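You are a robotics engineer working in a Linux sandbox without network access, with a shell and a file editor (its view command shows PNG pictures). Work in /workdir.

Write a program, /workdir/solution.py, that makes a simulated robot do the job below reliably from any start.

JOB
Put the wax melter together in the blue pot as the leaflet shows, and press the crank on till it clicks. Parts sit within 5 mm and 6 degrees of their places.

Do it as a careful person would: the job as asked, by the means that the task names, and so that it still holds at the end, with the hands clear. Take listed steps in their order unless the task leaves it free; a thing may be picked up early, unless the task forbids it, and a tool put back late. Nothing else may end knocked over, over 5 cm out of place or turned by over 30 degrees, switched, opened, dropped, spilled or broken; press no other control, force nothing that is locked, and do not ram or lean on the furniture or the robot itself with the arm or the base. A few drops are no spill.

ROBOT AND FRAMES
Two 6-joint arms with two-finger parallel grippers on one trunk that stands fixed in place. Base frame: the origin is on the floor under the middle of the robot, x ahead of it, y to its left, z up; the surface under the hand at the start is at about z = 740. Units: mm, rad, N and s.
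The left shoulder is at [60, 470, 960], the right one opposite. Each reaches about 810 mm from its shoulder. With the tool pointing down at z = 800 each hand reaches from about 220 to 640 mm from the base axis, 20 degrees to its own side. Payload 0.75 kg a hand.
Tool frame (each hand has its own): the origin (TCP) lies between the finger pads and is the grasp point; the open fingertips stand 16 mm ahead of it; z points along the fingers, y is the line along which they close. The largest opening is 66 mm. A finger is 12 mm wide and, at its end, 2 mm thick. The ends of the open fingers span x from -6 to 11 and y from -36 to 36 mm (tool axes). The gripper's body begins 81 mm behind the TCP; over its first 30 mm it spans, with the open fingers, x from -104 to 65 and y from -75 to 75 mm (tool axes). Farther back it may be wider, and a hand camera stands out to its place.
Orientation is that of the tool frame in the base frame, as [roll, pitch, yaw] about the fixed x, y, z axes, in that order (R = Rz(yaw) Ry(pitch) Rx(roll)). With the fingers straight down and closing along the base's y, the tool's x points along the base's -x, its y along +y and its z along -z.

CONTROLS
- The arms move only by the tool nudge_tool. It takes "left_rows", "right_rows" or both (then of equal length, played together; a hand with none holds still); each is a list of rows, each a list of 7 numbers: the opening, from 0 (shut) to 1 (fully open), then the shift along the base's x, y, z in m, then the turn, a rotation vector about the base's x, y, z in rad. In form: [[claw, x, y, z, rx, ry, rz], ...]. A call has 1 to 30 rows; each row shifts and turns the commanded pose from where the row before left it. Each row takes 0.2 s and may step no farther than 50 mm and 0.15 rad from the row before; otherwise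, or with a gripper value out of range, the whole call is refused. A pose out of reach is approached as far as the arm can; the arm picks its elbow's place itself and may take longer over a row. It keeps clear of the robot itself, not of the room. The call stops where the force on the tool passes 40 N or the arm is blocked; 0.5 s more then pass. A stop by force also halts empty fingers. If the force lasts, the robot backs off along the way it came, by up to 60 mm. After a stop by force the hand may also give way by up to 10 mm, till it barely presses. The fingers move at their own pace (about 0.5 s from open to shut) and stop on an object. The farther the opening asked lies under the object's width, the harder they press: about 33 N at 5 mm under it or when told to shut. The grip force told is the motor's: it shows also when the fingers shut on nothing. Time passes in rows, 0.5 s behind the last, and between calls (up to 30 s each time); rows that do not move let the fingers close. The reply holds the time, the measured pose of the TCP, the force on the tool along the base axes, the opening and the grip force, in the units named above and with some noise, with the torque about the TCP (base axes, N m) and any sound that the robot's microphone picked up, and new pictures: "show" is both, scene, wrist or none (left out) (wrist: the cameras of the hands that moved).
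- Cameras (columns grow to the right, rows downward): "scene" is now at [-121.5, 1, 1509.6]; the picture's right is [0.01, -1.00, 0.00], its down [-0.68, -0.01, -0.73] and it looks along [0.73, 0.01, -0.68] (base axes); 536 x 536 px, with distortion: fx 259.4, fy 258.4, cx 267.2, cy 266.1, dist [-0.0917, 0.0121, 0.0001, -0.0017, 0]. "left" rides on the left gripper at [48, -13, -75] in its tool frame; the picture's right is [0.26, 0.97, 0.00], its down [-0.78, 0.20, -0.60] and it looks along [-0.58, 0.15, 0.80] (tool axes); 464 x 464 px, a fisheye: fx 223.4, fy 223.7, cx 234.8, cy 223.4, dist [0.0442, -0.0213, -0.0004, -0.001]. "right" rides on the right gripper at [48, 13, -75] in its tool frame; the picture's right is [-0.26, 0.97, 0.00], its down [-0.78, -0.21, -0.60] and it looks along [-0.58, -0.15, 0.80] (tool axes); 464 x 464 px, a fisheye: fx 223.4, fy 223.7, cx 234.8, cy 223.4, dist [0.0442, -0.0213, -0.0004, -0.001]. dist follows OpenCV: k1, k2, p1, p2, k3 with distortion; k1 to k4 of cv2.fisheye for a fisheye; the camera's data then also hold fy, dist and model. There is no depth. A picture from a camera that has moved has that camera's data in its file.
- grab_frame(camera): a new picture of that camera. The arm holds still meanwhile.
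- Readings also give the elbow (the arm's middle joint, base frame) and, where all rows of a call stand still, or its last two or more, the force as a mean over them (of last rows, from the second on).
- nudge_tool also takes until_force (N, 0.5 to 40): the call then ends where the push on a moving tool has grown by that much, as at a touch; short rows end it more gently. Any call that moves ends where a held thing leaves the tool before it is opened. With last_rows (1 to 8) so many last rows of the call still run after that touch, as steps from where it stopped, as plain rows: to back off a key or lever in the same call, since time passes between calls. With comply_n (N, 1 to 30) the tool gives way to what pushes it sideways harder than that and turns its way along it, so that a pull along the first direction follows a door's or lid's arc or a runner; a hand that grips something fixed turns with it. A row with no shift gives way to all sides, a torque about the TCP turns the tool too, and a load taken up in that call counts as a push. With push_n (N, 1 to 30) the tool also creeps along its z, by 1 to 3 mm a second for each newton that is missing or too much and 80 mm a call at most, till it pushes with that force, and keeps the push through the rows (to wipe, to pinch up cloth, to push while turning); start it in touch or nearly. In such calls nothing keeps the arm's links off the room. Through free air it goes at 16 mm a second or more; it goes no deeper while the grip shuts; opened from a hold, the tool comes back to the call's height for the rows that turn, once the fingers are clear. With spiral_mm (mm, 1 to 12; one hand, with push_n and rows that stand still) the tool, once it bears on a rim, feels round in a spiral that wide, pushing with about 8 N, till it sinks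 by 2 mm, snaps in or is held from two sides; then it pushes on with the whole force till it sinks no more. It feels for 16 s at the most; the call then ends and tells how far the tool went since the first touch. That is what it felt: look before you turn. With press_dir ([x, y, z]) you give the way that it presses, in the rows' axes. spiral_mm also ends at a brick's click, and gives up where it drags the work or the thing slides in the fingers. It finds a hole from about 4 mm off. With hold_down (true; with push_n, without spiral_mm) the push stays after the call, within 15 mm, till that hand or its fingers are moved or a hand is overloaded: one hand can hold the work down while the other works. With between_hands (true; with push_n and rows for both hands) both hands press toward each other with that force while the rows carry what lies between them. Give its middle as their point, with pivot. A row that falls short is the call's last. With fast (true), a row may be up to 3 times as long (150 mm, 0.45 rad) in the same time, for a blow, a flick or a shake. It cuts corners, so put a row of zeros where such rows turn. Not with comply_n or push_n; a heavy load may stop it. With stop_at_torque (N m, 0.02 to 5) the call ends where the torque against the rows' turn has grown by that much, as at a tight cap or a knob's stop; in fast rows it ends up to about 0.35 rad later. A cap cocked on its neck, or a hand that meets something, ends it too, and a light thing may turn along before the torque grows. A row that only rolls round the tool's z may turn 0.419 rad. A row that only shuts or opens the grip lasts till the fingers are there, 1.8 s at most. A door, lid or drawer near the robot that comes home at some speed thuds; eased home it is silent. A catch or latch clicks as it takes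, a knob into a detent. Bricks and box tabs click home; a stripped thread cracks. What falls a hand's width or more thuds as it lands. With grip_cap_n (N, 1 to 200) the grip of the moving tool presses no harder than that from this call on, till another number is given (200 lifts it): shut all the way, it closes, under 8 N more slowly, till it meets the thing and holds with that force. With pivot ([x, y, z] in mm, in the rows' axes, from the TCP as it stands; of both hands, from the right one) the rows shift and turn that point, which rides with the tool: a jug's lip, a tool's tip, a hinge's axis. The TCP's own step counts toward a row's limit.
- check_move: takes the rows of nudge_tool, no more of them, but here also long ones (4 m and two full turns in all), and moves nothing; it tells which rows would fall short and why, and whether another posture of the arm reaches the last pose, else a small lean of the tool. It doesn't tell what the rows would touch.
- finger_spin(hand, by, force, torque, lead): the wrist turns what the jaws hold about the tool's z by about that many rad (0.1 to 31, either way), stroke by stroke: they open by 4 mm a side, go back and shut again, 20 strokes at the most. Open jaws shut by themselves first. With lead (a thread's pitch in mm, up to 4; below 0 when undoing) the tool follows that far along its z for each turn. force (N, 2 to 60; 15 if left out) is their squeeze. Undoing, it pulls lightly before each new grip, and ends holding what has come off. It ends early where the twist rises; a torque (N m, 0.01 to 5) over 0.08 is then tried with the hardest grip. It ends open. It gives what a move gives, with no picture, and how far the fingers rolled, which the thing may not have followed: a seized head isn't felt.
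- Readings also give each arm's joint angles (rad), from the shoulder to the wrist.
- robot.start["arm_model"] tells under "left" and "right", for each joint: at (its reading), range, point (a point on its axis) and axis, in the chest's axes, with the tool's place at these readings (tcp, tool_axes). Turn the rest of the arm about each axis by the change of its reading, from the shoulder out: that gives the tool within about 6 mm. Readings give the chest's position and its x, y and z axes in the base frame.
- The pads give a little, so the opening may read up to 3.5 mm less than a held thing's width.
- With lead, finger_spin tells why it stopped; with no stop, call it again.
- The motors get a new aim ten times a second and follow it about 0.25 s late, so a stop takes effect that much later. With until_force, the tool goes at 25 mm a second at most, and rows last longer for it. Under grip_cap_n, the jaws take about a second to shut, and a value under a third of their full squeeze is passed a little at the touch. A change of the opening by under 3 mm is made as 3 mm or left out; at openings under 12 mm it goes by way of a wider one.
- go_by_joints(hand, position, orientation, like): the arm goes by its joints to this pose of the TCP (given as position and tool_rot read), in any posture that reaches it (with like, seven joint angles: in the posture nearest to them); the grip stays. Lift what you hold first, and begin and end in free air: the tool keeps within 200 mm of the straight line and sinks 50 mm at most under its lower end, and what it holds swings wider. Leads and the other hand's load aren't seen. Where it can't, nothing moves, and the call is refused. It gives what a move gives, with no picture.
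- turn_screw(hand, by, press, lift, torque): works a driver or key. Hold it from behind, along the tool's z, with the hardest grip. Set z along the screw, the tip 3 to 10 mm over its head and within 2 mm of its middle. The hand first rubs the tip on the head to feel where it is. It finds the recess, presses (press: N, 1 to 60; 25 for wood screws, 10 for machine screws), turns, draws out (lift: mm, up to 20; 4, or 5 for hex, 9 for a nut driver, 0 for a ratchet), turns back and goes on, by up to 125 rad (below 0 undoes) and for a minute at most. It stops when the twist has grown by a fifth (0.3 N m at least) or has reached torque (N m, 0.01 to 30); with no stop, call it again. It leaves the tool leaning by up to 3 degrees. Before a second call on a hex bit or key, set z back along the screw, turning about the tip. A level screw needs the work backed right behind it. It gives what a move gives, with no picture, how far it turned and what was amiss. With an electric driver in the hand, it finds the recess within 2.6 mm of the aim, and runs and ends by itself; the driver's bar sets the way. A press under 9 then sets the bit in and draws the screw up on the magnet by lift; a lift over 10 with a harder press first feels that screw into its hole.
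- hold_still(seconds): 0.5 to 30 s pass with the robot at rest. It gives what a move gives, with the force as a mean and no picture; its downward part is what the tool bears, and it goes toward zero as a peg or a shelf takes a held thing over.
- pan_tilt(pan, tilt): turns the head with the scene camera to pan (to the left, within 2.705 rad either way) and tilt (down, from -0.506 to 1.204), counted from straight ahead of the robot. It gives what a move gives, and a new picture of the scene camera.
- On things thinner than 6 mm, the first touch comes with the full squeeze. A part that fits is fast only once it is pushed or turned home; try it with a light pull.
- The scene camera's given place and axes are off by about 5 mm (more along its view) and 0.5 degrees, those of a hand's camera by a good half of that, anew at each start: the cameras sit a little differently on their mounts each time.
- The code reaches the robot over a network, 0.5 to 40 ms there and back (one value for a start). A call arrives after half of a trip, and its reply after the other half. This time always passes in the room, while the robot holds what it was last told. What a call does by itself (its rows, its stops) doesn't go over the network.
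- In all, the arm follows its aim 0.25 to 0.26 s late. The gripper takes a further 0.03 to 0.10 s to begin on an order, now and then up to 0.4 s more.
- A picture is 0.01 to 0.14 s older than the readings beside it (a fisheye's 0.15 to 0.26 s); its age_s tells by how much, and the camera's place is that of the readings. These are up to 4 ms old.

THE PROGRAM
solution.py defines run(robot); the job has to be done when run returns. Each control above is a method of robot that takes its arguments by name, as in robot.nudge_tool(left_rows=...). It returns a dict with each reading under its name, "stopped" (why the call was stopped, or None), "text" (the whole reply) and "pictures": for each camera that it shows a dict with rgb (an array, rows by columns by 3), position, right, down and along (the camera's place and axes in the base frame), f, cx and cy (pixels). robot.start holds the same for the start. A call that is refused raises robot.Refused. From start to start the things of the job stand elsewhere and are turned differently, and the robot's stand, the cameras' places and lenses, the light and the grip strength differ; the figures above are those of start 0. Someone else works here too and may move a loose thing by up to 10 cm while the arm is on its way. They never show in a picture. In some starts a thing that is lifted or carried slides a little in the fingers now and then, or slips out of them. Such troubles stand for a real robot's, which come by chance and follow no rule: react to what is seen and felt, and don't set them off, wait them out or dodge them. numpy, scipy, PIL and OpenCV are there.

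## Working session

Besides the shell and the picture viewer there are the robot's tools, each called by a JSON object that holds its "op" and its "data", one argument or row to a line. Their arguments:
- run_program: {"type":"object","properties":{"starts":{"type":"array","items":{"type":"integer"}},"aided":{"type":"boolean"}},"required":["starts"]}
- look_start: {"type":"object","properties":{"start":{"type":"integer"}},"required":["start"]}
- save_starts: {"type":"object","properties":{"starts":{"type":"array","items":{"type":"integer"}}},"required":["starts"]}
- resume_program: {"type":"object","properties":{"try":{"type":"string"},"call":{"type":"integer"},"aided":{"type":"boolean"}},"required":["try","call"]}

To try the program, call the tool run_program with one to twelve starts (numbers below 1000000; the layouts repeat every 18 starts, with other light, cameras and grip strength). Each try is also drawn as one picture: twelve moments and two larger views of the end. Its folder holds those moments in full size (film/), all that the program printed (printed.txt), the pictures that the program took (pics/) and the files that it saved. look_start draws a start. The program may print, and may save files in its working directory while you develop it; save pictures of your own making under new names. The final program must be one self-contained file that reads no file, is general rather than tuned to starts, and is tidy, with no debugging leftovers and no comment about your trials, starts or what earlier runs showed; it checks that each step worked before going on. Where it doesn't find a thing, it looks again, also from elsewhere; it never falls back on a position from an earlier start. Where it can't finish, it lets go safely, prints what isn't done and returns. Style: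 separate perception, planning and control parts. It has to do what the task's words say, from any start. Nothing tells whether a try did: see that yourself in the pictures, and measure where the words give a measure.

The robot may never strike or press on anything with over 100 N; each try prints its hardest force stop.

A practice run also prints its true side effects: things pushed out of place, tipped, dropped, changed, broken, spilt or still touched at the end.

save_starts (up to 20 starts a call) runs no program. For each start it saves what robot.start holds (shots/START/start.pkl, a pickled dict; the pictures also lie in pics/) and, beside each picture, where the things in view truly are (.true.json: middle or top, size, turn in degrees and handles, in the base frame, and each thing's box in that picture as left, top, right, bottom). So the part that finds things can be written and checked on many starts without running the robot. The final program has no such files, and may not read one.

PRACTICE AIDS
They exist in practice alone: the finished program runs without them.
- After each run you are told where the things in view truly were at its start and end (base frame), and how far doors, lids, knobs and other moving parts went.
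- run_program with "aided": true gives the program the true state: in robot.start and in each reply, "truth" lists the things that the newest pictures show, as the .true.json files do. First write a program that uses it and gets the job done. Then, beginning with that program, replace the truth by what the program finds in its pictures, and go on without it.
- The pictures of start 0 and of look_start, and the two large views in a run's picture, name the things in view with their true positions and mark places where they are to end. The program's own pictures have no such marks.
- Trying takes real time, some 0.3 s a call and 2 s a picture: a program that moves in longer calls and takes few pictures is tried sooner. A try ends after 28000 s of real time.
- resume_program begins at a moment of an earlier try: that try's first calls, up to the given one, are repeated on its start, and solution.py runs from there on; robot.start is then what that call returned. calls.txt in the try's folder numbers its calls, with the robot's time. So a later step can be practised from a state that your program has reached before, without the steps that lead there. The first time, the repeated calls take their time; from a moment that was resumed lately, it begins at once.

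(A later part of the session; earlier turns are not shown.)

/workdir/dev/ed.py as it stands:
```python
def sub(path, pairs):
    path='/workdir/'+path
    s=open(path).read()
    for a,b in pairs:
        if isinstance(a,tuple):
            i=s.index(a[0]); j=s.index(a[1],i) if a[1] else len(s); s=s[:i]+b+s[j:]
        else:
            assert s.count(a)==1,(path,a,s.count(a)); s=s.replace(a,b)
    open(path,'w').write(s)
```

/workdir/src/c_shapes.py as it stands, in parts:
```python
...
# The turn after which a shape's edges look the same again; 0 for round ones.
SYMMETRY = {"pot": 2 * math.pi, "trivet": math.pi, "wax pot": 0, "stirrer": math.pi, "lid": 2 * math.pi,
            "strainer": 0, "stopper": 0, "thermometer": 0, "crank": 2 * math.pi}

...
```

```bash
cd /workdir && sed -n 201,520p src/h_job.py; cat src/z_run.py; cat dev/debug.py
```

```text
        if thing.name == "thermometer" and not is_lying(self.taken_from):
            read_dial([view], thing)
        return view

    # ---- handling

    def way_in(self, name, turn=0.0):
        """The poses that a part passes on its way in, and last its seat."""
        pot = self.things["pot"].pose
        yaw = yaw_of(pot)
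        if name == "lid":
            yaw = bearing(apply(pot, (POST_X, 0, 120)) - apply(self.things["wax pot"].pose, (0, 0, 95)))
        elif name == "thermometer":
            yaw += wrapped(yaw_of(self.things["lid"].pose) - yaw) / 2
        return [shift(*apply(self.things[base].pose, point)) @ turn_z(yaw + turn) for base, point in FITTINGS[name]]

    def twist(self, name, pose):
        """How far a part at a pose is turned from its place."""
        if name in ANY_TURN:
            return 0.0
        return wrapped(yaw_of(pose) - yaw_of(self.way_in(name)[-1]), SYMMETRY[name] or 2 * math.pi)

    def plan(self, thing, goals, holds, lifts=(50, 50)):
        """The better of the two arms' ways to bring a thing to one of the goals, or None."""
        obstacles = Obstacles(self.everything(thing.name))
        best = min((plan_transfer(arm.errors, thing, goals, holds, lifts, obstacles)
                    for arm in self.arms.values()), key=lambda plan: plan.cost)
        return best if best.hand else None

    def arm_for(self, plan, thing):
        if not plan:
            raise Trouble(f"no arm can move the {thing.name} to its place")
        return self.use(plan.hand)

    def pick(self, arm, thing, plan):
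        """Look at a thing from near by, and close the fingers on it."""
        views, before = self.views_over(arm, thing.pose @ plan.grasp), thing.pose
        if thing.name in self.built:
            self.measure_stack(views)
        elif track(views, thing, self.everything()) < SEEN:
            self.lose(thing.name, "is no longer where it was")
        if thing.name == "thermometer" and not is_lying(thing.pose):
            read_dial(views, thing)
        if length(difference(before, thing.pose)[3:]) > 0.3:
            raise Trouble(f"the {thing.name} has turned")
        pose = raised(thing.pose @ plan.grasp, min(1.5 * self.snags[thing.name], 2.5))
        arm.grip(plan.opening)
        arm.slide(at_height(pose, arm.tool[2, 3]))
        arm.slide(raised(pose, 14), 10)
        arm.settle(pose, PAD, 1.2)
        arm.grip(0)
        if arm.opening > plan.width + 1.5:
            self.snags[thing.name] += 1
            raise Trouble(f"the fingers have met more than the {thing.name}'s hold")
        if arm.opening < max(plan.width - 3.5, 0.8):
            self.lose(thing.name, "is not between the fingers")
        self.taken_from = thing.pose
        thing.put(inverse(arm.tool) @ thing.pose, holder=arm.hand)

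    def lower(self, arm, thing, way):
        """Lower a held thing through a list of its poses; tells whether it has come to the last."""
        foot, grasp = thing.position, inverse(thing.pose)
        if not all(arm.enter(gate @ grasp, foot) for gate in way[:-1]):
            return False
        return arm.sink(raised(way[-1] @ grasp, -3), foot) < (10 if thing.name in PRESSES else 7)

    def let_go(self, arm):
        thing = self.held(arm)
        if thing:
            thing.put(arm.tool @ thing.pose)
        arm.grip(arm.opening + 14)
        arm.back_off()

    def set_down(self, arm, thing, pose):
        in_block = thing.name in STALKED and not is_lying(pose)
        way = [at_height(pose, TRAY_Z + BLOCK_HEIGHT), pose] if in_block else [pose]
        self.travel(arm, raised(way[0] @ inverse(thing.pose), 14))
        if not self.lower(arm, thing, way):
            arm.relax()
        self.let_go(arm)

    def recover(self):
        """After trouble, put back what is held and bring the hands up."""
        for arm in self.arms.values():
            thing = self.held(arm)
            if thing and thing.name not in self.built and arm.still_holds():
                with contextlib.suppress(Trouble):
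                    self.set_down(arm, thing, self.taken_from)
            if self.held(arm):
                self.let_go(arm)
                self.account_for(thing)
            elif arm.claw == 0:
                self.let_go(arm)

    def account_for(self, thing):
        """Note where to look first for a thing that has left the fingers on its way."""
        if thing.name in self.built:
            self.lost.add("pot")
        elif length((thing.position - self.way_in(thing.name)[-1][:3, 3])[:2]) < 15:
            self.built.append(thing.name)
        else:
            self.lost.add(thing.name)

    # ---- the steps

    def draw_pot_near(self):
        pot = self.things["pot"]
        spot = work_spot(pot, self.trays)
        for _ in range(3):
            if length((pot.position - spot)[:2]) < 22:
                return
            plan = self.plan(pot, [pose_of(spot, pot.pose[:3, :3])], HOLDS["pot"])
            arm = self.arm_for(plan, pot)
            self.pick(arm, pot, plan)
            if self.home is None:
                self.home = self.taken_from
            pose = shift(*(spot - self.taken_from[:3, 3])[:2], 2) @ arm.tool
            arm.slide(pose, 10, free=False)
            arm.slide(shift(*arm.miss(pose, PAD)[:2]) @ pose, 30, free=False)
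            arm.relax()
            self.let_go(arm)
            self.find_stack()
        raise Trouble("the pot does not follow the hand")

    def get_behind_pot(self, arm, way):
        """Bring the shut fingers to a pose from which they can push the pot that way, and return it."""
        arm.grip(0)
        obstacles = Obstacles(self.everything()), Obstacles(self.everything(*self.built))
        for pose in shoving_poses(arm.errors, self.things["pot"], way, *obstacles):
            start = pose @ shift(z=-110)
            if arm.can_pass([raised(start, 150)] + [shift(-3, 0, -3) @ pose @ shift(z=z) for z in (-110, -50, 0)]):
                self.travel(arm, start)
                arm.slide(pose @ shift(z=-25), 10)
                arm.settle(pose, PAD, 1.5)
                return pose
        raise Trouble(f"the {arm.hand} hand cannot get behind the pot")

    def return_pot(self):
        """Slide the pot back, between both hands, to where it stood."""
        pot = self.things["pot"]
        for _ in range(3):
            way, turn = (self.home[:3, 3] - pot.position) * (1, 1, 0), wrapped(yaw_of(self.home) - yaw_of(pot.pose))
            if length(way) < 25 or way[0] < 10:
                return
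            self.withdraw()
            poses = {arm: self.get_behind_pot(arm, way) for arm in self.arms.values()}
            shove(poses, pot.position, way + 2 * SHOVE_GAP * unit(way), np.clip(turn, -0.2, 0.2))
            for arm in poses:
                arm.relax()
                arm.back_off(-110 * arm.tool[:3, 2] - SHOVE_GAP * unit(arm.tool[:3, 2] * (1, 1, 0)))
            self.move_stack(shift(*way))
            self.find_stack()

    def move(self, thing, plan):
        """Put a loose part down in another place or posture."""
        arm = self.arm_for(plan, thing)
        self.pick(arm, thing, plan)
        arm.slide(raised(arm.tool, 40), 10)
        self.travel(arm, raised(plan.goal @ inverse(thing.pose), 30))
        self.measure_held(arm, thing)
        self.set_down(arm, thing, plan.goal)

    def plan_fitting(self, thing):
        """The plan for putting a part in; a lying one may go in turned any way."""
        name, way, lying = thing.name, self.way_in(thing.name), is_lying(thing.pose)
        turns = AROUND if lying or name in ANY_TURN else np.arange(0, 6, SYMMETRY[name] or 7)
        return self.plan(thing, [way[-1] @ turn_z(turn) for turn in turns], (LYING_HOLDS if lying else HOLDS)[name],
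                         (40, way[0][2, 3] - way[-1][2, 3] + 12))

    def plan_righting(self, thing, spots):
        """The plan for standing a lying part on one of the spots or, if it cannot stand, for putting it in."""
        if thing.name in STALKED:
            return self.plan_fitting(thing)
        return self.plan(thing, placings(thing, raised(POSTURES[thing.name][0], TRAY_Z), spots), LYING_HOLDS[thing.name])

    def stand_up(self, name):
        """Make a lying part ready to be put in; if no arm can right it as it lies, first lay it another way."""
        for _ in range(4):
            thing = self.things[name]
            if not is_lying(thing.pose):
                return
            spots = free_spots(self.trays, Obstacles(self.everything(name)), thing)
            plan = self.plan_righting(thing, spots)
            if plan:
                return name in STALKED or self.move(thing, plan)
            lying = [raised(posture, TRAY_Z) for posture in POSTURES[name] if is_lying(posture)]
            handy = [pose for posture in lying for pose in placings(thing, posture, spots[:2])
                     if self.plan_righting(Thing(name, pose), spots[:2])]
            self.move(thing, self.plan(thing, handy, LYING_HOLDS[name]))
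            self.find_part(name)
        raise Trouble(f"the {name} does not stand")

    def put_in(self, name):
        thing = self.things[name]
        plan = self.plan_fitting(thing)
        arm = self.arm_for(plan, thing)
        turn = yaw_of(plan.goal) - yaw_of(self.way_in(name)[-1])
        if name in WIDE:
            views = self.views_over(arm, plan.goal @ plan.grasp)
            self.measure_stack(views)
            if name == "lid":
                track_lean(views, self.things["stirrer"], self.everything(), (0, 0, 8), 0.6, 4)
        self.pick(arm, thing, plan)
        arm.slide(raised(arm.tool, 36), 9)
        for x, y, degrees in PROBES:
            self.travel(arm, raised(self.way_in(name, turn)[0] @ inverse(thing.pose), 18))
            view = self.measure_held(arm, thing)
            if name not in WIDE:
                self.measure_stack([view])
            elif has_strayed(View(self.robot.grab_frame(camera="scene")["pictures"]["scene"]), self.things["pot"]):
                self.lose("pot", "has been moved")
            if self.lower(arm, thing, [shift(x, y) @ pose for pose in self.way_in(name, turn + degrees * DEG)]):
                self.built.append(name)
                return self.let_go(arm)
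        raise Trouble(f"the {name} does not go in")

    def check(self, name):
        """Make sure that a part is in its place; returns how far it is turned there."""
        thing, arm = self.things[name], self.active
        thing.put(shift(*self.way_in(name)[-1][:3, 3]) @ turn_z(yaw_of(thing.pose)))
        for look in (lambda: self.views_over(arm, pose_of(thing.position, arm.tool[:3, :3])),
                     lambda: self.views_toward(apply(thing.pose, thing.middle), arm.hand)):
            views = look()
            self.measure_stack(views)
            track(views, thing, self.everything(), 1, 20)
            off = length(thing.position - self.way_in(name)[-1][:3, 3])
            if name == "stopper":
                track_lean(views, thing, self.everything(), thing.middle, 4.5, 28)
            if off < 5 and likeness(views, thing, self.everything()) > 0.8 * SEEN:
                break
        else:
            self.built.remove(name)
            self.lose(name, "does not sit in its place")
        if tilt_of(thing.pose) > 12 * DEG:
            self.built.remove(name)
            raise Trouble(f"the {name} sits askew")
        if name == "thermometer":
            read_dial(views, thing)
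        return self.twist(name, thing.pose)

    def untwist(self, name):
        """Take hold of a part in its seat and turn it the right way."""
        thing = self.things[name]
        plan = self.plan(thing, [spun(thing.pose, -self.twist(name, thing.pose))], HOLDS[name])
        arm = self.arm_for(plan, thing)
        self.pick(arm, thing, plan)
        self.measure_held(arm, thing)
        place = apply(arm.tool, PAD)
        for _ in range(2 + int(abs(self.twist(name, self.taken_from)) / 0.3)):
            pose = spun(arm.tool, -np.clip(self.twist(name, arm.tool @ thing.pose), -0.3, 0.3))
            arm.creep(shift(*place - apply(pose, PAD)) @ pose, PAD, free=False)
        self.let_go(arm)

    def press_home(self, name):
        """Press on the top of a part with the tips of the shut fingers."""
        thing, (height, forces) = self.things[name], PRESSES[name]
        thing.put(shift(*self.way_in(name)[-1][:3, 3]) @ turn_z(yaw_of(thing.pose)))
        plan = self.plan(thing, [thing.pose], holds_at(0, [(0, 0, height + 5)], AROUND), (20, 20))
        arm = self.arm_for(plan, thing)
        self.measure_stack(self.views_over(arm, thing.pose @ plan.grasp))
        pose = thing.pose @ plan.grasp
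        corner = FINGERTIP - (np.clip(50 * pose[2, 0], -4, 4), 0, 0)
        pose = shift(*apply(thing.pose, (0, 0, height)) - apply(pose, corner)) @ pose
        arm.grip(0)
        arm.slide(at_height(pose, arm.tool[2, 3]))
        arm.settle(raised(pose, 7), corner)
        for depth in (0, 5):
            arm.creep(raised(pose, -depth), corner, free=False)
        arm.press(corner, forces)
        arm.relax()
        arm.back_off()

    def install(self, name):
        if name not in self.built:
            if name == "trivet":
                self.draw_pot_near()
            if name in self.lost:
                self.find_part(name)
            if name in LYING_HOLDS:
                self.stand_up(name)
            for arm in self.arms.values():
                arm.clicked = False
            self.put_in(name)
        for rounds in range(7):
            twist = self.check(name)
            if abs(twist) > 2.5 * DEG and name != "lid" and rounds < 3:
                self.untwist(name)
            elif name == "stopper" and (rounds == 0 or tilt_of(self.things[name].pose) > 8 * DEG):
                self.press_home(name)
            elif name == "crank" and not any(arm.clicked for arm in self.arms.values()):
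                self.press_home(name)
            else:
                return
        raise Trouble(f"the {name} does not go home")

    def persist(self, step, *arguments):
        """Do a step, starting it again after trouble."""
        for tries_left in range(5, -1, -1):
            try:
                if "pot" in self.lost:
                    self.find_stack()
                return step(*arguments)
            except Trouble as trouble:
                print("Trouble:", trouble)
                self.recover()
                if not tries_left:
                    raise

    def work(self):
        self.survey()
        for name in FITTINGS:
            self.persist(self.install, name)
        if self.home is not None:
            self.persist(self.return_pot)


def run(robot):
    job = Job(robot)
    try:
        job.work()
    except (Trouble, robot.Refused) as trouble:
        missing = [name for name in FITTINGS if name not in job.built]
        print(f"Stopped, as {trouble}.",
              "Not put in: " + ", ".join(missing) if missing else "All parts are in, but the pot is not back in its place.")
    with contextlib.suppress(Trouble):
        job.withdraw()


# ---- development tracing
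import pickle, traceback, time, builtins
np.set_printoptions(precision=1, suppress=True, linewidth=220)
LOG = []; SNAP = []; TRUTH = {}; TRACE = []
TN = {'pot':'water pot','lid':'melter lid','strainer':'wax strainer','thermometer':'dial thermometer','block':'stirrer block'}
def fv(v, d=1): return ','.join(f'{x:.{d}f}' for x in v)
def fp(p): return f'({fv(p[:3,3])} y{yaw_of(p)/DEG:.1f} t{tilt_of(p)/DEG:.1f})'
def ft(n):
    t = TRUTH.get(TN.get(n, n))
    if not t: return ''
    y = wrapped(t['yaw']+90,360); o = {'pot': 11, 'lid': 19, 'crank': -26}.get(n, 0) * (t['tilt'] < 30)
    return f" T[{t['centre'][0]-o*math.cos(y*DEG):.1f},{t['centre'][1]-o*math.sin(y*DEG):.1f},{t['foot_top_z'][0]:.0f} y{y:.0f} t{t['tilt']}]"
def say(*a): TRACE.append(' '.join(map(str, (len(LOG)-1, *a))))
def print(*a): say('PRINT', *a); builtins.print(len(LOG)-1, *a)
class Spy:
    def __init__(s, r): s.r = r; s.start = r.start; s.Refused = r.Refused; s.note('start', {}, r.start)
    def note(s, n, k, o):
        LOG.append((n, k, {**o, 'pictures': {c: {a: b for a, b in p.items() if a != 'rgb'} for c, p in o.get('pictures', {}).items()}}))
        if o.get('pictures'): TRUTH.update({t['name']: t for t in o.get('truth', [])})
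        extra = [l for l in o.get('text', '').split('\n') if l and not l.startswith(('clock', 'left_', 'right_', 'chest', 'head pan', 'left joints', 'right joints', 'stops so far'))]
        if extra and n == 'nudge_tool': print('!', extra)
    def __getattr__(s, n):
        def f(**k):
            o = getattr(s.r, n)(**k); s.note(n, k, o); return o
        return f
def wrap(cls, name, after=None, before=None):
    old = globals()[name] if cls is None else getattr(cls, name)
    def new(s, *a, **k):
        b = before(s, *a, **k) if before else None
        try: r = old(s, *a, **k)
        except Trouble:
            if name.startswith('measure'): after(s, None, *a, **k)
            raise
        if after: after(s, r, *a, **k)
        return r
    if cls is None: globals()[name] = new
    else: setattr(cls, name, new)
JOB = []
wrap(Job, '__init__', lambda s, r, *a: JOB.append(s))
def snap(views, tag):
    for v in views: SNAP.append((tag, v.call, v.hand, v.camera(), v.camera(v.hand), [(t.name, t.pose, t.holder) for t in JOB[0].everything()]))
def _look(s, v): v.call = len(LOG) - 1
wrap(Arm, 'look', _look)
def _follow(s, r, path, *a, **k):
    import sys
    who = [sys._getframe(i).f_code.co_name for i in range(2, 6)]; who = '<'.join([w for w in who if w != 'new'][:2])
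    o = LOG[-1][2]
    say(f'   . {s.hand[0]} {who} at', fv(s.tool[:3,3]), 'e', fv(s.tool[:3,3]-s.errors.tool(path[-1])[:3,3]), 'eq', fv((s.q-path[-1])*1e3,0), 'bias', fv(s.bias*1e3,0), 'F', fv(o[s.hand+'_ft_force'],0), 'w', s.opening)
wrap(Arm, 'follow', _follow)
wrap(Arm, 'grip', lambda s, r, o, **k: o < 1 and say('grip ->', s.opening, LOG[-1][2][s.hand+'_gripper_force']))
wrap(Arm, 'enter', lambda s, r, pose, point: say('enter', r, 'off', fv(-s.miss(pose, point))))
def see(views, t): say('  see', t.name, f'{likeness(views, t, JOB[0].everything()):.2f}', fp(t.pose) + ft(t.name))
def _stack(s, r, views):
    snap(views, 'stack')
    for t in s.stack():
        if t.name == s.built[-1] or t.name in ('pot', 'wax pot', 'lid'): see(views, t)
wrap(Job, 'measure_stack', _stack)
wrap(None, 'track', lambda views, r, t, o, *a: t in JOB[0].things.values() and (snap(views, 'track'), see(views, t)))
wrap(None, 'read_dial', lambda views, r, t: say('  dial', fp(views[0].tool @ t.pose if t.holder else t.pose) + ft(t.name)))
wrap(None, 'seek', lambda views, r, n, *a: say('  seek', n, f'{r[0]:.2f}', fp(r[1].pose) + ft(n)))
wrap(Job, 'search', lambda s, r, views, *a: snap(views, 'search'))
def _r0(view, t, o): t._before = t.pose
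def _held(view, r, t, o):
    snap([view], 'held'); d = t.pose @ inverse(t._before)
    say('held', t.name, f'{r:.2f}', 'shift', fv(apply(d, PAD)-PAD), 'turn', fv(difference(t._before, t.pose)[3:]/DEG), fp(view.tool @ t.pose) + ft(t.name))
wrap(None, 'track_held', _held, _r0)
wrap(Job, 'survey', lambda s, r: [say('found', n, fp(t.pose) + ft(n)) for n, t in s.things.items()] + [say(h, fv(a.errors.joints.value/DEG), fv(a.errors.flange.value[:3])) for h, a in s.arms.items()])
wrap(Job, 'arm_for', lambda s, r, p, t: say('PLAN', t.name, r.hand, f'cost {p.cost:.1f} lean {180-tilt_of(p.grasp)/DEG:.0f} q', fv(r.errors.angles(t.pose @ p.grasp), 2), '>', fv(r.errors.angles(p.goal @ p.grasp), 2), 'goal', fp(p.goal)))
wrap(Job, 'lower', lambda s, r, arm, t, way, *a, **k: (say if r else print)('lowered', t.name, r, 'off', fv(difference(way[-1], arm.tool @ t.pose) / (1,1,1,DEG,DEG,DEG))))
wrap(Job, 'check', lambda s, r, *a: say('CHECK', a[-1], fv([r/DEG])))
wrap(None, 'track_lean', lambda views, r, t, *a: t in JOB[0].things.values() and say('  lean', t.name, fp(t.pose) + ft(t.name)))
wrap(Job, 'get_behind_pot', lambda s, r, arm, way: say('SHOVE', arm.hand, fp(r), 'q', fv(arm.errors.angles(r), 2), 'way', fv(way)))
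wrap(Arm, 'can_pass', lambda s, r, poses: r or say('cannot pass', fp(poses[-1])))
wrap(None, 'seek_in_block', lambda views, r, n, *a: say('  in block', n, f'{r[0]:.2f}', fp(r[1].pose) + ft(n)))
def _play(moves, r, **k):
    if len(moves) > 1: say('   both', *[f"{a.hand[0]} {fv(apply(a.tool, FINGERTIP))} F {fv(r[a.hand+'_ft_force'],0)}" for a in moves])
wrap(None, 'play', _play)
_run = run
def run(robot):
    t0 = time.time()
    try: _run(Spy(robot))
    except Exception: print(traceback.format_exc())
    print('clock', LOG[-1][2].get('clock'), 'cpu', round(time.process_time()), 'wall', round(time.time()-t0))
    pickle.dump((LOG, SNAP), open('log.pkl', 'wb'))
    pickle.dump({h: [u.value for u in a.errors.unknowns()] for h, a in JOB[0].arms.items()}, open('errors.pkl', 'wb'))
    open('trace.txt', 'w').write('\n'.join(TRACE) + '\n')
```

```bash
cd /workdir/dev && python3 - <<'E'
from ed import sub
sub('src/c_shapes.py',[('''SYMMETRY = {"pot": 2 * math.pi, "trivet": math.pi, "wax pot": 0, "stirrer": math.pi, "lid": 2 * math.pi,
            "strainer": 0, "stopper": 0, "thermometer": 0, "crank": 2 * math.pi}''','''SYMMETRY = {"pot": 2 * math.pi, "trivet": math.pi, "wax pot": 0, "stirrer": math.pi, "lid": 2 * math.pi,
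            "strainer": 0, "stopper": 0, "thermometer": 0, "crank": 2 * math.pi, "block": math.pi}''')])
E
cd .. && ./build.sh
```

```text
2033 solution.py
```

{"op": "run_program", "data": {
  "starts": [46,49,55],
  "aided": true
}}

```text
start 46: the program ran to its end; ended at 767 s after 458 calls; force stops 0; side effects: none; picture: runs/015_start46/film.png
truly, at the start (base frame, mm): water pot middle [495.0, -13.0, 807.0], turned 129.0 degrees; trivet middle [378.0, 242.0, 751.0], turned -90.0 degrees; wax pot middle [516.0, 306.0, 791.0], turned -90.0 degrees; stirrer middle [326.0, -268.0, 820.0], turned -90.0 degrees; melter lid middle [465.0, -278.0, 766.0], turned -90.0 degrees; wax strainer middle [493.0, 195.0, 760.0], turned -142.0 degrees; stopper middle [363.0, 352.0, 755.0], turned -90.0 degrees; dial thermometer middle [327.0, -359.0, 784.0], turned -90.0 degrees; crank middle [480.0, -388.0, 762.0], turned -90.0 degrees; stirrer block middle [326.0, -298.0, 760.0], turned -90.0 degrees; lid tray middle [421.0, -313.0, 746.0], turned -90.0 degrees; pot tray middle [448.0, 270.0, 746.0], turned -90.0 degrees
truly, at the end (base frame, mm): water pot middle [477.0, -15.0, 807.0], turned 114.0 degrees; wax pot middle [486.0, -10.0, 807.0], turned -131.0 degrees; stirrer middle [487.0, -10.0, 835.0], turned -68.0 degrees; melter lid middle [469.0, -18.0, 870.0], turned 114.0 degrees; wax strainer middle [501.0, -41.0, 855.0], turned -165.0 degrees; stopper middle [501.0, -41.0, 874.0], turned -135.0 degrees; dial thermometer middle [471.0, 25.0, 848.0], turned 114.0 degrees; crank middle [512.0, 1.0, 914.0], turned 114.0 degrees; stirrer block middle [324.0, -300.0, 760.0], turned -90.0 degrees; lid tray middle [421.0, -313.0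, 746.0], turned -90.0 degrees; pot tray middle [448.0, 270.0, 746.0], turned -90.0 degrees
415 ! ['heard: snap']
458 clock 767.1 cpu 70 wall 710

start 49: the program ran to its end; ended at 669 s after 412 calls; force stops 0; side effects: none; picture: runs/015_start49/film.png
truly, at the start (base frame, mm): water pot middle [515.0, -29.0, 807.0], turned -98.0 degrees; trivet middle [382.0, 233.0, 751.0], turned -88.0 degrees; wax pot middle [517.0, 301.0, 791.0], turned -88.0 degrees; stirrer middle [337.0, -282.0, 820.0], turned -83.0 degrees; melter lid middle [476.0, -275.0, 766.0], turned -83.0 degrees; wax strainer middle [543.0, 162.0, 760.0], turned -137.0 degrees; stopper middle [363.0, 342.0, 755.0], turned -88.0 degrees; dial thermometer middle [348.0, -372.0, 784.0], turned -83.0 degrees; crank middle [504.0, -383.0, 762.0], turned -83.0 degrees; stirrer block middle [340.0, -312.0, 760.0], turned -83.0 degrees; lid tray middle [437.0, -315.0, 746.0], turned -83.0 degrees; pot tray middle [451.0, 263.0, 746.0], turned -88.0 degrees
truly, at the end (base frame, mm): water pot middle [511.0, -28.0, 807.0], turned -92.0 degrees; trivet middle [500.0, -27.0, 752.0], turned -92.0 degrees; wax pot middle [499.0, -27.0, 807.0], turned -133.0 degrees; stirrer middle [499.0, -27.0, 835.0], turned -92.0 degrees; melter lid middle [518.0, -27.0, 870.0], turned -92.0 degrees; wax strainer middle [501.0, 7.0, 855.0], turned 175.0 degrees; stopper middle [501.0, 7.0, 874.0], turned -158.0 degrees; dial thermometer middle [498.0, -65.0, 848.0], turned -91.0 degrees; crank middle [472.0, -25.0, 914.0], turned -92.0 degrees; stirrer block middle [340.0, -313.0, 760.0], turned -82.0 degrees; lid tray middle [437.0, -315.0, 746.0], turned -83.0 degrees; pot tray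 middle [451.0, 263.0, 746.0], turned -88.0 degrees
367 ! ['heard: snap']
412 clock 669.2 cpu 70 wall 611

start 55: the program ran to its end; ended at 683 s after 402 calls; force stops 0; side effects: none; picture: runs/015_start55/film.png
truly, at the start (base frame, mm): water pot middle [459.0, -23.0, 807.0], turned -129.0 degrees; trivet middle [328.0, 242.0, 751.0], turned -90.0 degrees; wax pot middle [466.0, 306.0, 791.0], turned -90.0 degrees; stirrer middle [289.0, -265.0, 820.0], turned -92.0 degrees; melter lid middle [427.0, -280.0, 766.0], turned -92.0 degrees; wax strainer middle [479.0, 177.0, 760.0], turned -166.0 degrees; stopper middle [313.0, 352.0, 755.0], turned -90.0 degrees; dial thermometer middle [285.0, -355.0, 784.0], turned -92.0 degrees; crank middle [437.0, -391.0, 762.0], turned -92.0 degrees; stirrer block middle [287.0, -294.0, 760.0], turned -92.0 degrees; lid tray middle [382.0, -313.0, 746.0], turned -92.0 degrees; pot tray middle [398.0, 270.0, 746.0], turned -90.0 degrees; melter leaflet middle [744.0, 22.0, 873.0], turned -86.0 degrees
truly, at the end (base frame, mm): water pot middle [461.0, -24.0, 807.0], turned -127.0 degrees; wax pot middle [453.0, -17.0, 807.0], turned -124.0 degrees; melter lid middle [468.0, -27.0, 870.0], turned -127.0 degrees; wax strainer middle [475.0, 11.0, 855.0], turned 112.0 degrees; stopper middle [475.0, 11.0, 874.0], turned 165.0 degrees; dial thermometer middle [430.0, -46.0, 848.0], turned -127.0 degrees; crank middle [432.0, 1.0, 914.0], turned -129.0 degrees; stirrer block middle [288.0, -294.0, 760.0], turned -92.0 degrees; lid tray middle [382.0, -313.0, 746.0], turned -92.0 degrees; pot tray middle [398.0, 270.0, 746.0], turned -90.0 degrees
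360 ! ['heard: snap']
402 clock 682.9 cpu 72 wall 639
```

```bash
cd /workdir && grep -v '   \. ' runs/015_start46/trace.txt | cut -c1-170 | awk '$1>=415' | head -60; ls runs/015_start46; cat dev/t10.py; cd dev; python3 t10.py 15
```

```text
415 PRINT ! ['heard: snap']
422   see pot 0.56 (331.5,-5.5,739.3 y-133.4 t0.3) T[327.5,-5.0,740 y-133 t0]
422   see wax pot 0.57 (331.0,-5.6,759.4 y-20.7 t0.3) T[327.0,-5.0,760 y-18 t0]
422   see lid 0.86 (332.0,-5.5,847.4 y-133.3 t0.2) T[328.0,-6.1,848 y-133 t0]
422   see crank 0.76 (332.8,-4.7,895.5 y-132.7 t0.3) T[329.3,-5.0,895 y-133 t1]
422   see crank 0.77 (332.7,-4.7,895.7 y-132.9 t0.2) T[329.3,-5.0,895 y-133 t1]
422 CHECK crank 0.5
424 grip -> 0.0 25.8
428 SHOVE left (270.2,55.5,822.7 y135.1 t155.0) q 1.20,0.40,1.95,-0.46,0.42,0.75 way 177.5,-0.6,0.0
429 grip -> 0.0 26.0
434 SHOVE right (309.9,-93.6,821.5 y-103.8 t140.0) q 0.87,0.36,2.17,1.63,0.30,-2.06 way 177.5,-0.6,0.0
435    both l 272.1,52.6,807.9 F -2,1,1 r 311.3,-87.5,806.1 F -3,-4,3
436    both l 281.5,56.0,802.6 F -8,10,4 r 327.9,-85.7,806.5 F -4,-4,2
437    both l 313.0,59.9,804.8 F -8,10,2 r 350.6,-91.1,805.8 F -5,-6,3
438    both l 328.0,60.1,802.9 F -10,15,5 r 368.6,-93.1,804.0 F -5,-10,2
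439    both l 342.5,60.1,803.2 F -14,18,5 r 385.2,-93.6,803.2 F -7,-14,2
440    both l 371.8,64.8,803.3 F -12,20,6 r 402.1,-92.4,804.0 F -8,-14,2
441    both l 391.0,63.3,803.3 F -10,15,2 r 423.0,-93.5,805.4 F -6,-12,2
442    both l 406.3,63.2,803.3 F -13,18,5 r 439.5,-94.2,802.9 F -8,-14,2
443    both l 431.8,65.8,803.4 F -11,16,3 r 458.2,-93.9,805.6 F -8,-13,1
444    both l 447.0,66.3,803.5 F -15,20,5 r 473.2,-93.6,802.0 F -10,-16,2
445    both l 471.0,69.7,803.8 F -13,16,3 r 492.1,-91.9,803.6 F -10,-14,2
446    both l 471.0,69.6,803.8 F -12,18,3 r 492.1,-91.9,804.0 F -0,-8,-4
457   seek lid 0.64 (491.2,-11.3,848.4 y-157.0 t0.2) T[486.4,-10.3,848 y-156 t0]
457   see pot 0.56 (491.4,-11.7,740.5 y-157.1 t0.3) T[487.0,-10.5,740 y-156 t0]
457   see wax pot 0.62 (490.7,-12.1,760.5 y-44.5 t0.3) T[486.0,-10.0,760 y-41 t0]
457   see lid 0.82 (491.1,-11.5,848.5 y-157.1 t0.3) T[486.4,-10.3,848 y-156 t0]
457   see crank 0.78 (492.2,-10.9,896.6 y-156.6 t0.3) T[488.2,-9.6,895 y-156 t1]
458 PRINT clock 767.1 cpu 70 wall 710
calls.txt
errors.pkl
film
film.png
log.pkl
pics
printed.txt
solution.py
trace.txt
from eng import *
for n in map(int,sys.argv[1:]):
  for d in sorted(glob.glob(f'/workdir/runs/{n:03d}_*')):
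    s=d.split('start')[-1]; LOG,SNAP=runlog(n,s); tr=open(d+'/trace.txt').read().split('\n')
    a=[int(l.split()[0]) for l in tr if 'PLAN pot' in l]; b=[int(l.split()[0]) for l in tr if 'PLAN trivet' in l]; c=[int(l.split()[0]) for l in tr if 'SHOVE' in l]
    if not(a and c): continue
    P=[true_pose(truth_at(LOG,k,'pot')) for k in (a[0]+5,b[0],c[0],len(LOG)-1)]
    print(n,s,'draw',fv((P[1]-P[0])[:2,3],0),'to',fv(P[1][:2,3],0),'turn',*[round(wrapped(yaw_of(P[i+1])-yaw_of(P[i]))/DEG) for i in range(3)],'end',fv((P[3]-P[0])[:2,3],0),round(wrapped(yaw_of(P[3])-yaw_of(P[0]))/DEG),'yaw0',round(yaw_of(P[0])/DEG),len(c)//2)
15 46 draw -176,1 to 328,-5 turn 8 0 -23 end -16,-4 -15 yaw0 -141 1
15 49 draw -182,10 to 322,-18 turn -5 0 11 end -4,-0 6 yaw0 -8 1
15 55 draw -159,3 to 292,-13 turn -3 0 5 end 2,-1 2 yaw0 -39 1
```

```bash
cd /workdir && for s in 46 49 55; do grep -E 'found|seek|in block' runs/015_start$s/trace.txt | cut -c1-130 | head -24; echo; done
```

```text
3   seek pot 0.77 (501.3,-2.9,739.8 y-141.5 t0.1) T[503.5,-6.1,740 y-141 t0]
21   seek wax pot 0.75 (516.9,300.0,744.8 y-0.0 t0.4) T[516.0,306.0,744 y0 t0]
21   seek trivet 0.73 (377.8,235.4,744.0 y0.2 t0.1) T[378.0,242.0,744 y0 t0]
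21   seek strainer 0.73 (493.5,188.2,743.8 y0.0 t0.2) T[493.0,195.0,744 y-52 t0]
21   seek stopper 0.77 (362.8,346.1,743.5 y0.0 t0.0) T[363.0,352.0,744 y0 t0]
25   seek pot 0.77 (501.7,-14.5,740.4 y-141.4 t0.5) T[503.5,-6.1,740 y-141 t0]
44   seek lid 0.86 (444.9,-272.1,743.6 y0.7 t0.2) T[446.0,-278.0,744 y0 t0]
44   seek thermometer 0.62 (324.6,-355.2,748.9 y-0.0 t0.8) T[327.0,-359.0,748 y0 t1]
44   in block stirrer 0.66 (324.9,-263.4,748.8 y0.5 t0.7) T[326.0,-268.0,749 y0 t0]
44   seek crank 0.79 (506.2,-382.2,743.5 y0.4 t0.0) T[506.0,-388.0,744 y0 t0]
48   seek pot 0.77 (499.3,1.2,739.5 y-140.7 t0.2) T[503.5,-6.1,740 y-141 t0]
48 found pot (508.8,-7.3,740.1 y-141.4 t0.2) T[503.5,-6.1,740 y-141 t0]
48 found wax pot (518.7,307.2,744.4 y0.9 t0.1) T[516.0,306.0,744 y0 t0]
48 found trivet (380.4,241.5,744.1 y0.4 t0.0) T[378.0,242.0,744 y0 t0]
48 found strainer (496.6,195.5,743.9 y0.9 t0.0) T[493.0,195.0,744 y-52 t0]
48 found stopper (364.3,351.8,743.7 y0.9 t0.0) T[363.0,352.0,744 y0 t0]
48 found lid (448.8,-280.1,743.9 y-0.5 t0.1) T[446.0,-278.0,744 y0 t0]
48 found thermometer (327.5,-360.8,749.1 y-17.1 t0.8) T[327.0,-359.0,748 y0 t1]
48 found block (328.3,-298.9,744.1 y-0.6 t0.0) T[326.0,-298.0,744 y0 t0]
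48 found stirrer (329.0,-269.0,748.6 y-0.5 t0.6) T[326.0,-268.0,749 y0 t0]
48 found crank (507.9,-391.1,744.0 y-0.5 t0.0) T[506.0,-388.0,744 y0 t0]
69   seek pot 0.76 (332.0,-5.3,739.3 y-133.6 t0.3) T[327.5,-5.0,740 y-133 t0]
457   seek lid 0.64 (491.2,-11.3,848.4 y-157.0 t0.2) T[486.4,-10.3,848 y-156 t0]

3   seek pot 0.85 (512.3,-38.6,740.0 y-7.9 t0.1) T[504.1,-27.5,740 y-8 t0]
21   seek wax pot 0.73 (518.3,297.7,744.3 y-0.0 t0.3) T[517.0,301.0,744 y2 t0]
21   seek trivet 0.73 (381.0,228.9,744.1 y-178.6 t0.1) T[382.0,233.0,744 y2 t0]
21   seek strainer 0.63 (543.4,156.9,743.3 y0.0 t0.1) T[543.0,162.0,744 y-47 t0]
21   seek stopper 0.73 (362.7,339.1,743.6 y0.0 t0.0) T[363.0,342.0,744 y2 t0]
25   seek pot 0.77 (500.5,-33.5,739.7 y-8.0 t0.5) T[504.1,-27.5,740 y-8 t0]
44   seek lid 0.84 (459.0,-273.9,743.6 y7.1 t0.3) T[457.1,-277.3,744 y7 t0]
44   seek thermometer 0.62 (350.7,-370.2,748.5 y0.0 t0.1) T[348.0,-372.0,748 y7 t1]
44   in block stirrer 0.65 (338.7,-279.7,749.2 y6.5 t0.5) T[337.0,-282.0,749 y7 t0]
44   seek crank 0.79 (533.2,-376.2,743.3 y7.1 t0.0) T[529.8,-379.8,744 y7 t0]
48   seek pot 0.72 (505.5,-22.9,739.4 y-7.4 t0.4) T[504.1,-27.5,740 y-8 t0]
48 found pot (510.1,-26.1,740.1 y-8.3 t0.1) T[504.1,-27.5,740 y-8 t0]
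48 found wax pot (521.3,304.7,744.4 y1.0 t0.1) T[517.0,301.0,744 y2 t0]
48 found trivet (385.1,235.0,744.0 y-177.7 t0.0) T[382.0,233.0,744 y2 t0]
48 found strainer (547.8,165.7,743.9 y1.0 t0.0) T[543.0,162.0,744 y-47 t0]
48 found stopper (365.6,344.8,743.7 y1.0 t0.0) T[363.0,342.0,744 y2 t0]
48 found lid (461.9,-276.7,744.1 y6.6 t0.1) T[457.1,-277.3,744 y7 t0]
48 found thermometer (352.9,-371.5,748.8 y6.0 t0.1) T[348.0,-372.0,748 y7 t1]
48 found block (345.1,-310.4,744.2 y6.7 t0.0) T[340.0,-312.0,744 y7 t0]
48 found stirrer (342.0,-280.7,748.9 y6.6 t0.5) T[337.0,-282.0,749 y7 t0]
48 found crank (534.8,-379.4,744.0 y6.5 t0.0) T[529.8,-379.8,744 y7 t0]
67   seek pot 0.73 (328.5,-14.8,739.1 y-13.9 t0.1) T[322.3,-17.5,740 y-13 t0]
411   seek lid 0.57 (504.8,-24.7,848.4 y-2.0 t0.0) T[499.0,-26.3,848 y-2 t0]

3   seek pot 0.85 (454.0,-13.3,740.0 y-39.5 t0.0) T[450.5,-16.1,740 y-39 t0]
21   seek wax pot 0.72 (467.8,312.5,744.3 y0.0 t0.5) T[466.0,306.0,744 y0 t0]
21   seek trivet 0.75 (328.9,246.0,744.2 y-179.6 t0.2) T[328.0,242.0,744 y0 t0]
21   seek strainer 0.66 (482.0,181.6,743.5 y0.0 t0.1) T[479.0,177.0,744 y-76 t0]
21   seek stopper 0.76 (312.6,356.4,743.4 y-0.0 t0.1) T[313.0,352.0,744 y0 t0]
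25   seek pot 0.76 (453.2,-12.0,739.7 y-38.4 t0.5) T[450.5,-16.1,740 y-39 t0]
44   seek lid 0.86 (415.6,-282.1,744.9 y-2.5 t0.2) T[408.0,-279.3,744 y-2 t0]
44   seek thermometer 0.54 (292.5,-357.8,749.2 y0.0 t0.2) T[285.0,-355.0,748 y-2 t1]
44   in block stirrer 0.66 (297.0,-267.7,749.5 y-1.9 t0.8) T[289.0,-265.0,749 y-2 t0]
44   seek crank 0.79 (471.2,-394.7,744.3 y-2.6 t0.0) T[463.0,-391.9,744 y-2 t0]
48   seek pot 0.77 (460.4,-17.1,742.8 y-39.8 t0.2) T[450.5,-16.1,740 y-39 t0]
48 found pot (452.9,-12.0,740.3 y-38.7 t0.1) T[450.5,-16.1,740 y-39 t0]
48 found wax pot (466.0,312.0,744.4 y-0.1 t0.1) T[466.0,306.0,744 y0 t0]
48 found trivet (327.5,246.7,744.2 y-179.6 t0.0) T[328.0,242.0,744 y0 t0]
48 found strainer (479.7,182.4,744.0 y-0.1 t0.0) T[479.0,177.0,744 y-76 t0]
48 found stopper (311.7,356.9,743.6 y-0.1 t0.0) T[313.0,352.0,744 y0 t0]
48 found lid (412.7,-277.6,744.2 y-1.4 t0.1) T[408.0,-279.3,744 y-2 t0]
48 found thermometer (291.2,-355.6,749.4 y-2.2 t0.2) T[285.0,-355.0,748 y-2 t1]
48 found block (292.4,-294.3,744.3 y-1.5 t0.1) T[287.0,-294.0,744 y-2 t0]
48 found stirrer (293.6,-264.7,749.1 y-1.3 t0.6) T[289.0,-265.0,749 y-2 t0]
48 found crank (469.9,-389.2,744.0 y-1.6 t0.0) T[463.0,-391.9,744 y-2 t0]
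67   seek pot 0.75 (293.1,-11.4,740.5 y-41.1 t0.4) T[291.8,-12.6,740 y-42 t0]
401   seek lid 0.59 (453.7,-12.7,849.1 y-36.6 t0.1) T[452.8,-15.6,848 y-37 t0]
```

```bash
cd /workdir/dev && cat eng.py | head -60; python3 t10.py 9 10 11 12
```

```text
import glob,pickle,sys,time,os
for f in sorted(glob.glob('/workdir/src/[a-y]_*.py')): exec(compile(open(f).read(),f,'exec'))
from vz import load,mont,lab,gam
np.set_printoptions(precision=2,suppress=True,linewidth=200)
NAMES={'water pot':'pot','trivet':'trivet','wax pot':'wax pot','stirrer':'stirrer','melter lid':'lid','wax strainer':'strainer','stopper':'stopper','dial thermometer':'thermometer','crank':'crank','stirrer block':'block','lid tray':'tray','pot tray':'tray'}
def true_pose(t,side=1):
    n=NAMES[t['name']]; c=t['centre']; y=(t['yaw']+90)*DEG
    if n=='crank':
        if t['tilt']>45: return shift(*c)@turn_z(y)@turn_x(side*88*DEG)@shift(26,0,-18)
        return shift(*c)@turn_z(y)@shift(26,0,-18)
    return shift(c[0],c[1],t['foot_top_z'][0])@turn_z(y)@shift({'pot':-11,'lid':-19}.get(n,0))
def true_things(truth): return {t['name']:Thing(NAMES[t['name']],true_pose(t)) for t in truth if t['name'] in NAMES}
def read_tool(o,h): return pose_of(o[h+'_position'],Rotation.from_euler('xyz',o[h+'_tool_rot']).as_matrix())
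def mkview(o,h,E,pic=None):
    if h=='scene': return View(o['pictures'][h])
    return View((pic or o)['pictures'][h],E[h],read_tool(o,h),o[h+'_gripper_width'])
def draw(view,things,zoom=2,focus=None,size=None,fingers=False,others=()):
    ol=outlines_of([view],things,[*things,*others])+(outlines_of([view],view.fingers,[]) if fingers else [])
    im=gam(view.lens['rgb'][...,::-1]); x0=y0=0; n=im.shape[0]
    if focus is not None:
        P=np.vstack([o.pixels for o in ol if o.thing is focus] or [np.array([[0,0],[n,n]])]); c=(P.min(0)+P.max(0))/2; n=(P.max(0)-P.min(0)).max()+14; x0,y0=c-n/2
    if size: zoom=size/n
    N=size or int(n*zoom)
    im=cv2.warpAffine(im,np.array([[zoom,0,-x0*zoom],[0,zoom,-y0*zoom]],float),(N,N),flags=cv2.INTER_CUBIC)
    for o in ol:
        for p in (o.pixels-(x0,y0))*zoom: cv2.circle(im,(int(p[0]*16),int(p[1]*16)),14,(255,0,255),-1,cv2.LINE_AA,4)
    return im
def all_truth(L): return list({t['name']:t for o in L[::-1] for t in o.get('truth',[])}.values())
def rundir(n,s): return glob.glob(f'/workdir/runs/{n:03d}_*start{s}')[0]
def runlog(n,s): return pickle.load(open(rundir(n,s)+'/log.pkl','rb'))
def with_rgb(n,s,LOG,i):
    o=dict(LOG[i][2]); o['pictures']={c:dict(p,rgb=cv2.imread(f'{rundir(n,s)}/pics/{i:03d}_{c}.png')[...,::-1].copy()) for c,p in o['pictures'].items()}; return o
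def snapview(n,s,LOG,sn):
    tag,i,h,cam,mount,things=sn
    o=with_rgb(n,s,LOG,i); v=mkview(o,h,{h:ArmErrors(h)}); v.mount=mount; tool=cam@inverse(mount); v.errors.tool=lambda q:tool
    T=[]
    for name,pose,holder in things: t=Thing(name,pose); t.put(pose,holder=holder); T.append(t)
    return v,T
def with_rgb(n,s,LOG,i):
    nums=sorted({int(os.path.basename(f).split('_')[0]) for f in glob.glob(rundir(n,s)+'/pics/*.png')}); idx=[j for j,l in enumerate(LOG) if l[2]['pictures']]
    k=nums[idx.index(i)-len(idx)] if i in idx else 0
    o=dict(LOG[i][2]); o['pictures']={c:dict(p,rgb=cv2.imread(f'{rundir(n,s)}/pics/{k:03d}_{c}.png')[...,::-1].copy()) for c,p in o['pictures'].items()}; return o
def groups(n,s,tags=None):
    LOG,SNAP=runlog(n,s); out=[]; last=None
    for sn in SNAP:
        if tags and sn[0] not in tags: last=None; continue
        same=last is not None and last[0]==sn[0] and last[1]<sn[1] and len(last[5])==len(sn[5]) and all(np.allclose(a[1],b[1]) for a,b in zip(last[5],sn[5]))
        if same: out[-1].append(sn)
        else: out.append([sn])
        last=sn
    return LOG,out
def group_views(n,s,LOG,g):
    V=[]
    for sn in g: v,T=snapview(n,s,LOG,sn); v.call=sn[1]; V.append(v)
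    return V,T
TN={v:k for k,v in NAMES.items()}
def truth_at(LOG,c,name):
    for i in range(c,-1,-1):
        if LOG[i][2]['pictures']:
            for t in LOG[i][2].get('truth',[]):
9 1 draw -163,2 to 288,-14 turn -3 0 0 end 1,-1 -3 yaw0 -39 1
9 10 draw -175,2 to 328,-4 turn 9 0 -13 end -14,-10 -4 yaw0 -141 1
9 3 draw -166,7 to 322,-12 turn -1 0 3 end 1,1 2 yaw0 157 1
9 5 draw -180,11 to 328,-12 turn -25 0 15 end -2,1 -10 yaw0 179 1
10 18 draw -98,-24 to 348,-10 turn 5 0 -5 end 2,1 0 yaw0 -78 1
10 20 draw -167,42 to 335,-14 turn -4 8 -11 end 0,-4 -7 yaw0 -89 1
10 22 draw -165,-10 to 354,-26 turn -5 0 -2 end -5,-2 -7 yaw0 -23 1
10 24 draw -172,19 to 333,-19 turn -6 2 9 end 2,0 5 yaw0 92 1
10 25 draw -152,-21 to 284,-12 turn 1 0 5 end 1,4 6 yaw0 -4 1
10 27 draw -156,9 to 397,-13 turn -1 0 5 end 2,-1 4 yaw0 -88 1
10 29 draw -160,-7 to 404,-7 turn 11 0 -5 end -11,3 6 yaw0 -160 1
10 30 draw -50,9 to 416,-19 turn -15 0 -4 end 4,-4 -19 yaw0 28 1
10 31 draw -176,8 to 328,-19 turn -6 0 0 end 3,-2 -6 yaw0 -8 1
10 32 draw -152,12 to 293,-12 turn -17 0 10 end 6,-2 -7 yaw0 -178 1
10 33 draw -125,-0 to 299,-15 turn -3 0 1 end 2,-1 -2 yaw0 -1 1
11 20 draw -171,45 to 331,-11 turn -1 0 -10 end 0,-2 -11 yaw0 -89 1
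11 24 draw -166,12 to 340,-26 turn -8 0 14 end -2,1 6 yaw0 92 1
11 26 draw -167,44 to 381,-32 turn -5 0 -9 end 1,-3 -14 yaw0 5 1
11 29 draw -154,-7 to 410,-7 turn 14 0 -12 end -17,0 2 yaw0 -160 1
11 34 draw -156,51 to 296,-42 turn 4 0 -2 end 4,-5 2 yaw0 7 1
11 35 draw -149,47 to 288,-12 turn -2 0 -4 end -2,-5 -6 yaw0 14 1
11 37 draw -164,3 to 288,-13 turn -2 0 -1 end 0,-1 -3 yaw0 -39 1
11 39 draw -121,76 to 345,6 turn -15 0 7 end -20,2 -8 yaw0 158 1
11 41 draw -174,12 to 334,-12 turn -2 0 3 end 3,-1 1 yaw0 179 1
12 27 draw -161,11 to 392,-11 turn -2 0 6 end 1,-1 4 yaw0 -88 1
12 42 draw -172,23 to 333,-15 turn -5 0 10 end 1,0 5 yaw0 92 1
12 43 draw -153,-21 to 283,-12 turn 0 0 0 end -2,3 0 yaw0 -4 1
12 44 draw -171,52 to 377,-24 turn -4 0 -3 end 2,-4 -7 yaw0 5 1
12 45 draw -152,2 to 400,-20 turn -4 0 -14 end 2,-1 -18 yaw0 -88 1
12 46 draw -165,8 to 339,2 turn 12 0 16 end -19,-2 28 yaw0 -141 2
12 47 draw -169,-13 to 396,-14 turn 9 0 -8 end 2,0 1 yaw0 -160 1
12 48 draw -162,6 to 396,-16 turn -1 0 -6 end 3,-1 -7 yaw0 29 1
12 50 draw -162,25 to 283,1 turn -5 0 3 end 1,-0 -2 yaw0 -178 1
12 51 draw -135,5 to 289,-10 turn 1 0 1 end 0,-1 2 yaw0 -1 1
12 54 draw -193,-42 to 341,-13 turn 1 0 -8 end -1,3 -7 yaw0 -77 1
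```

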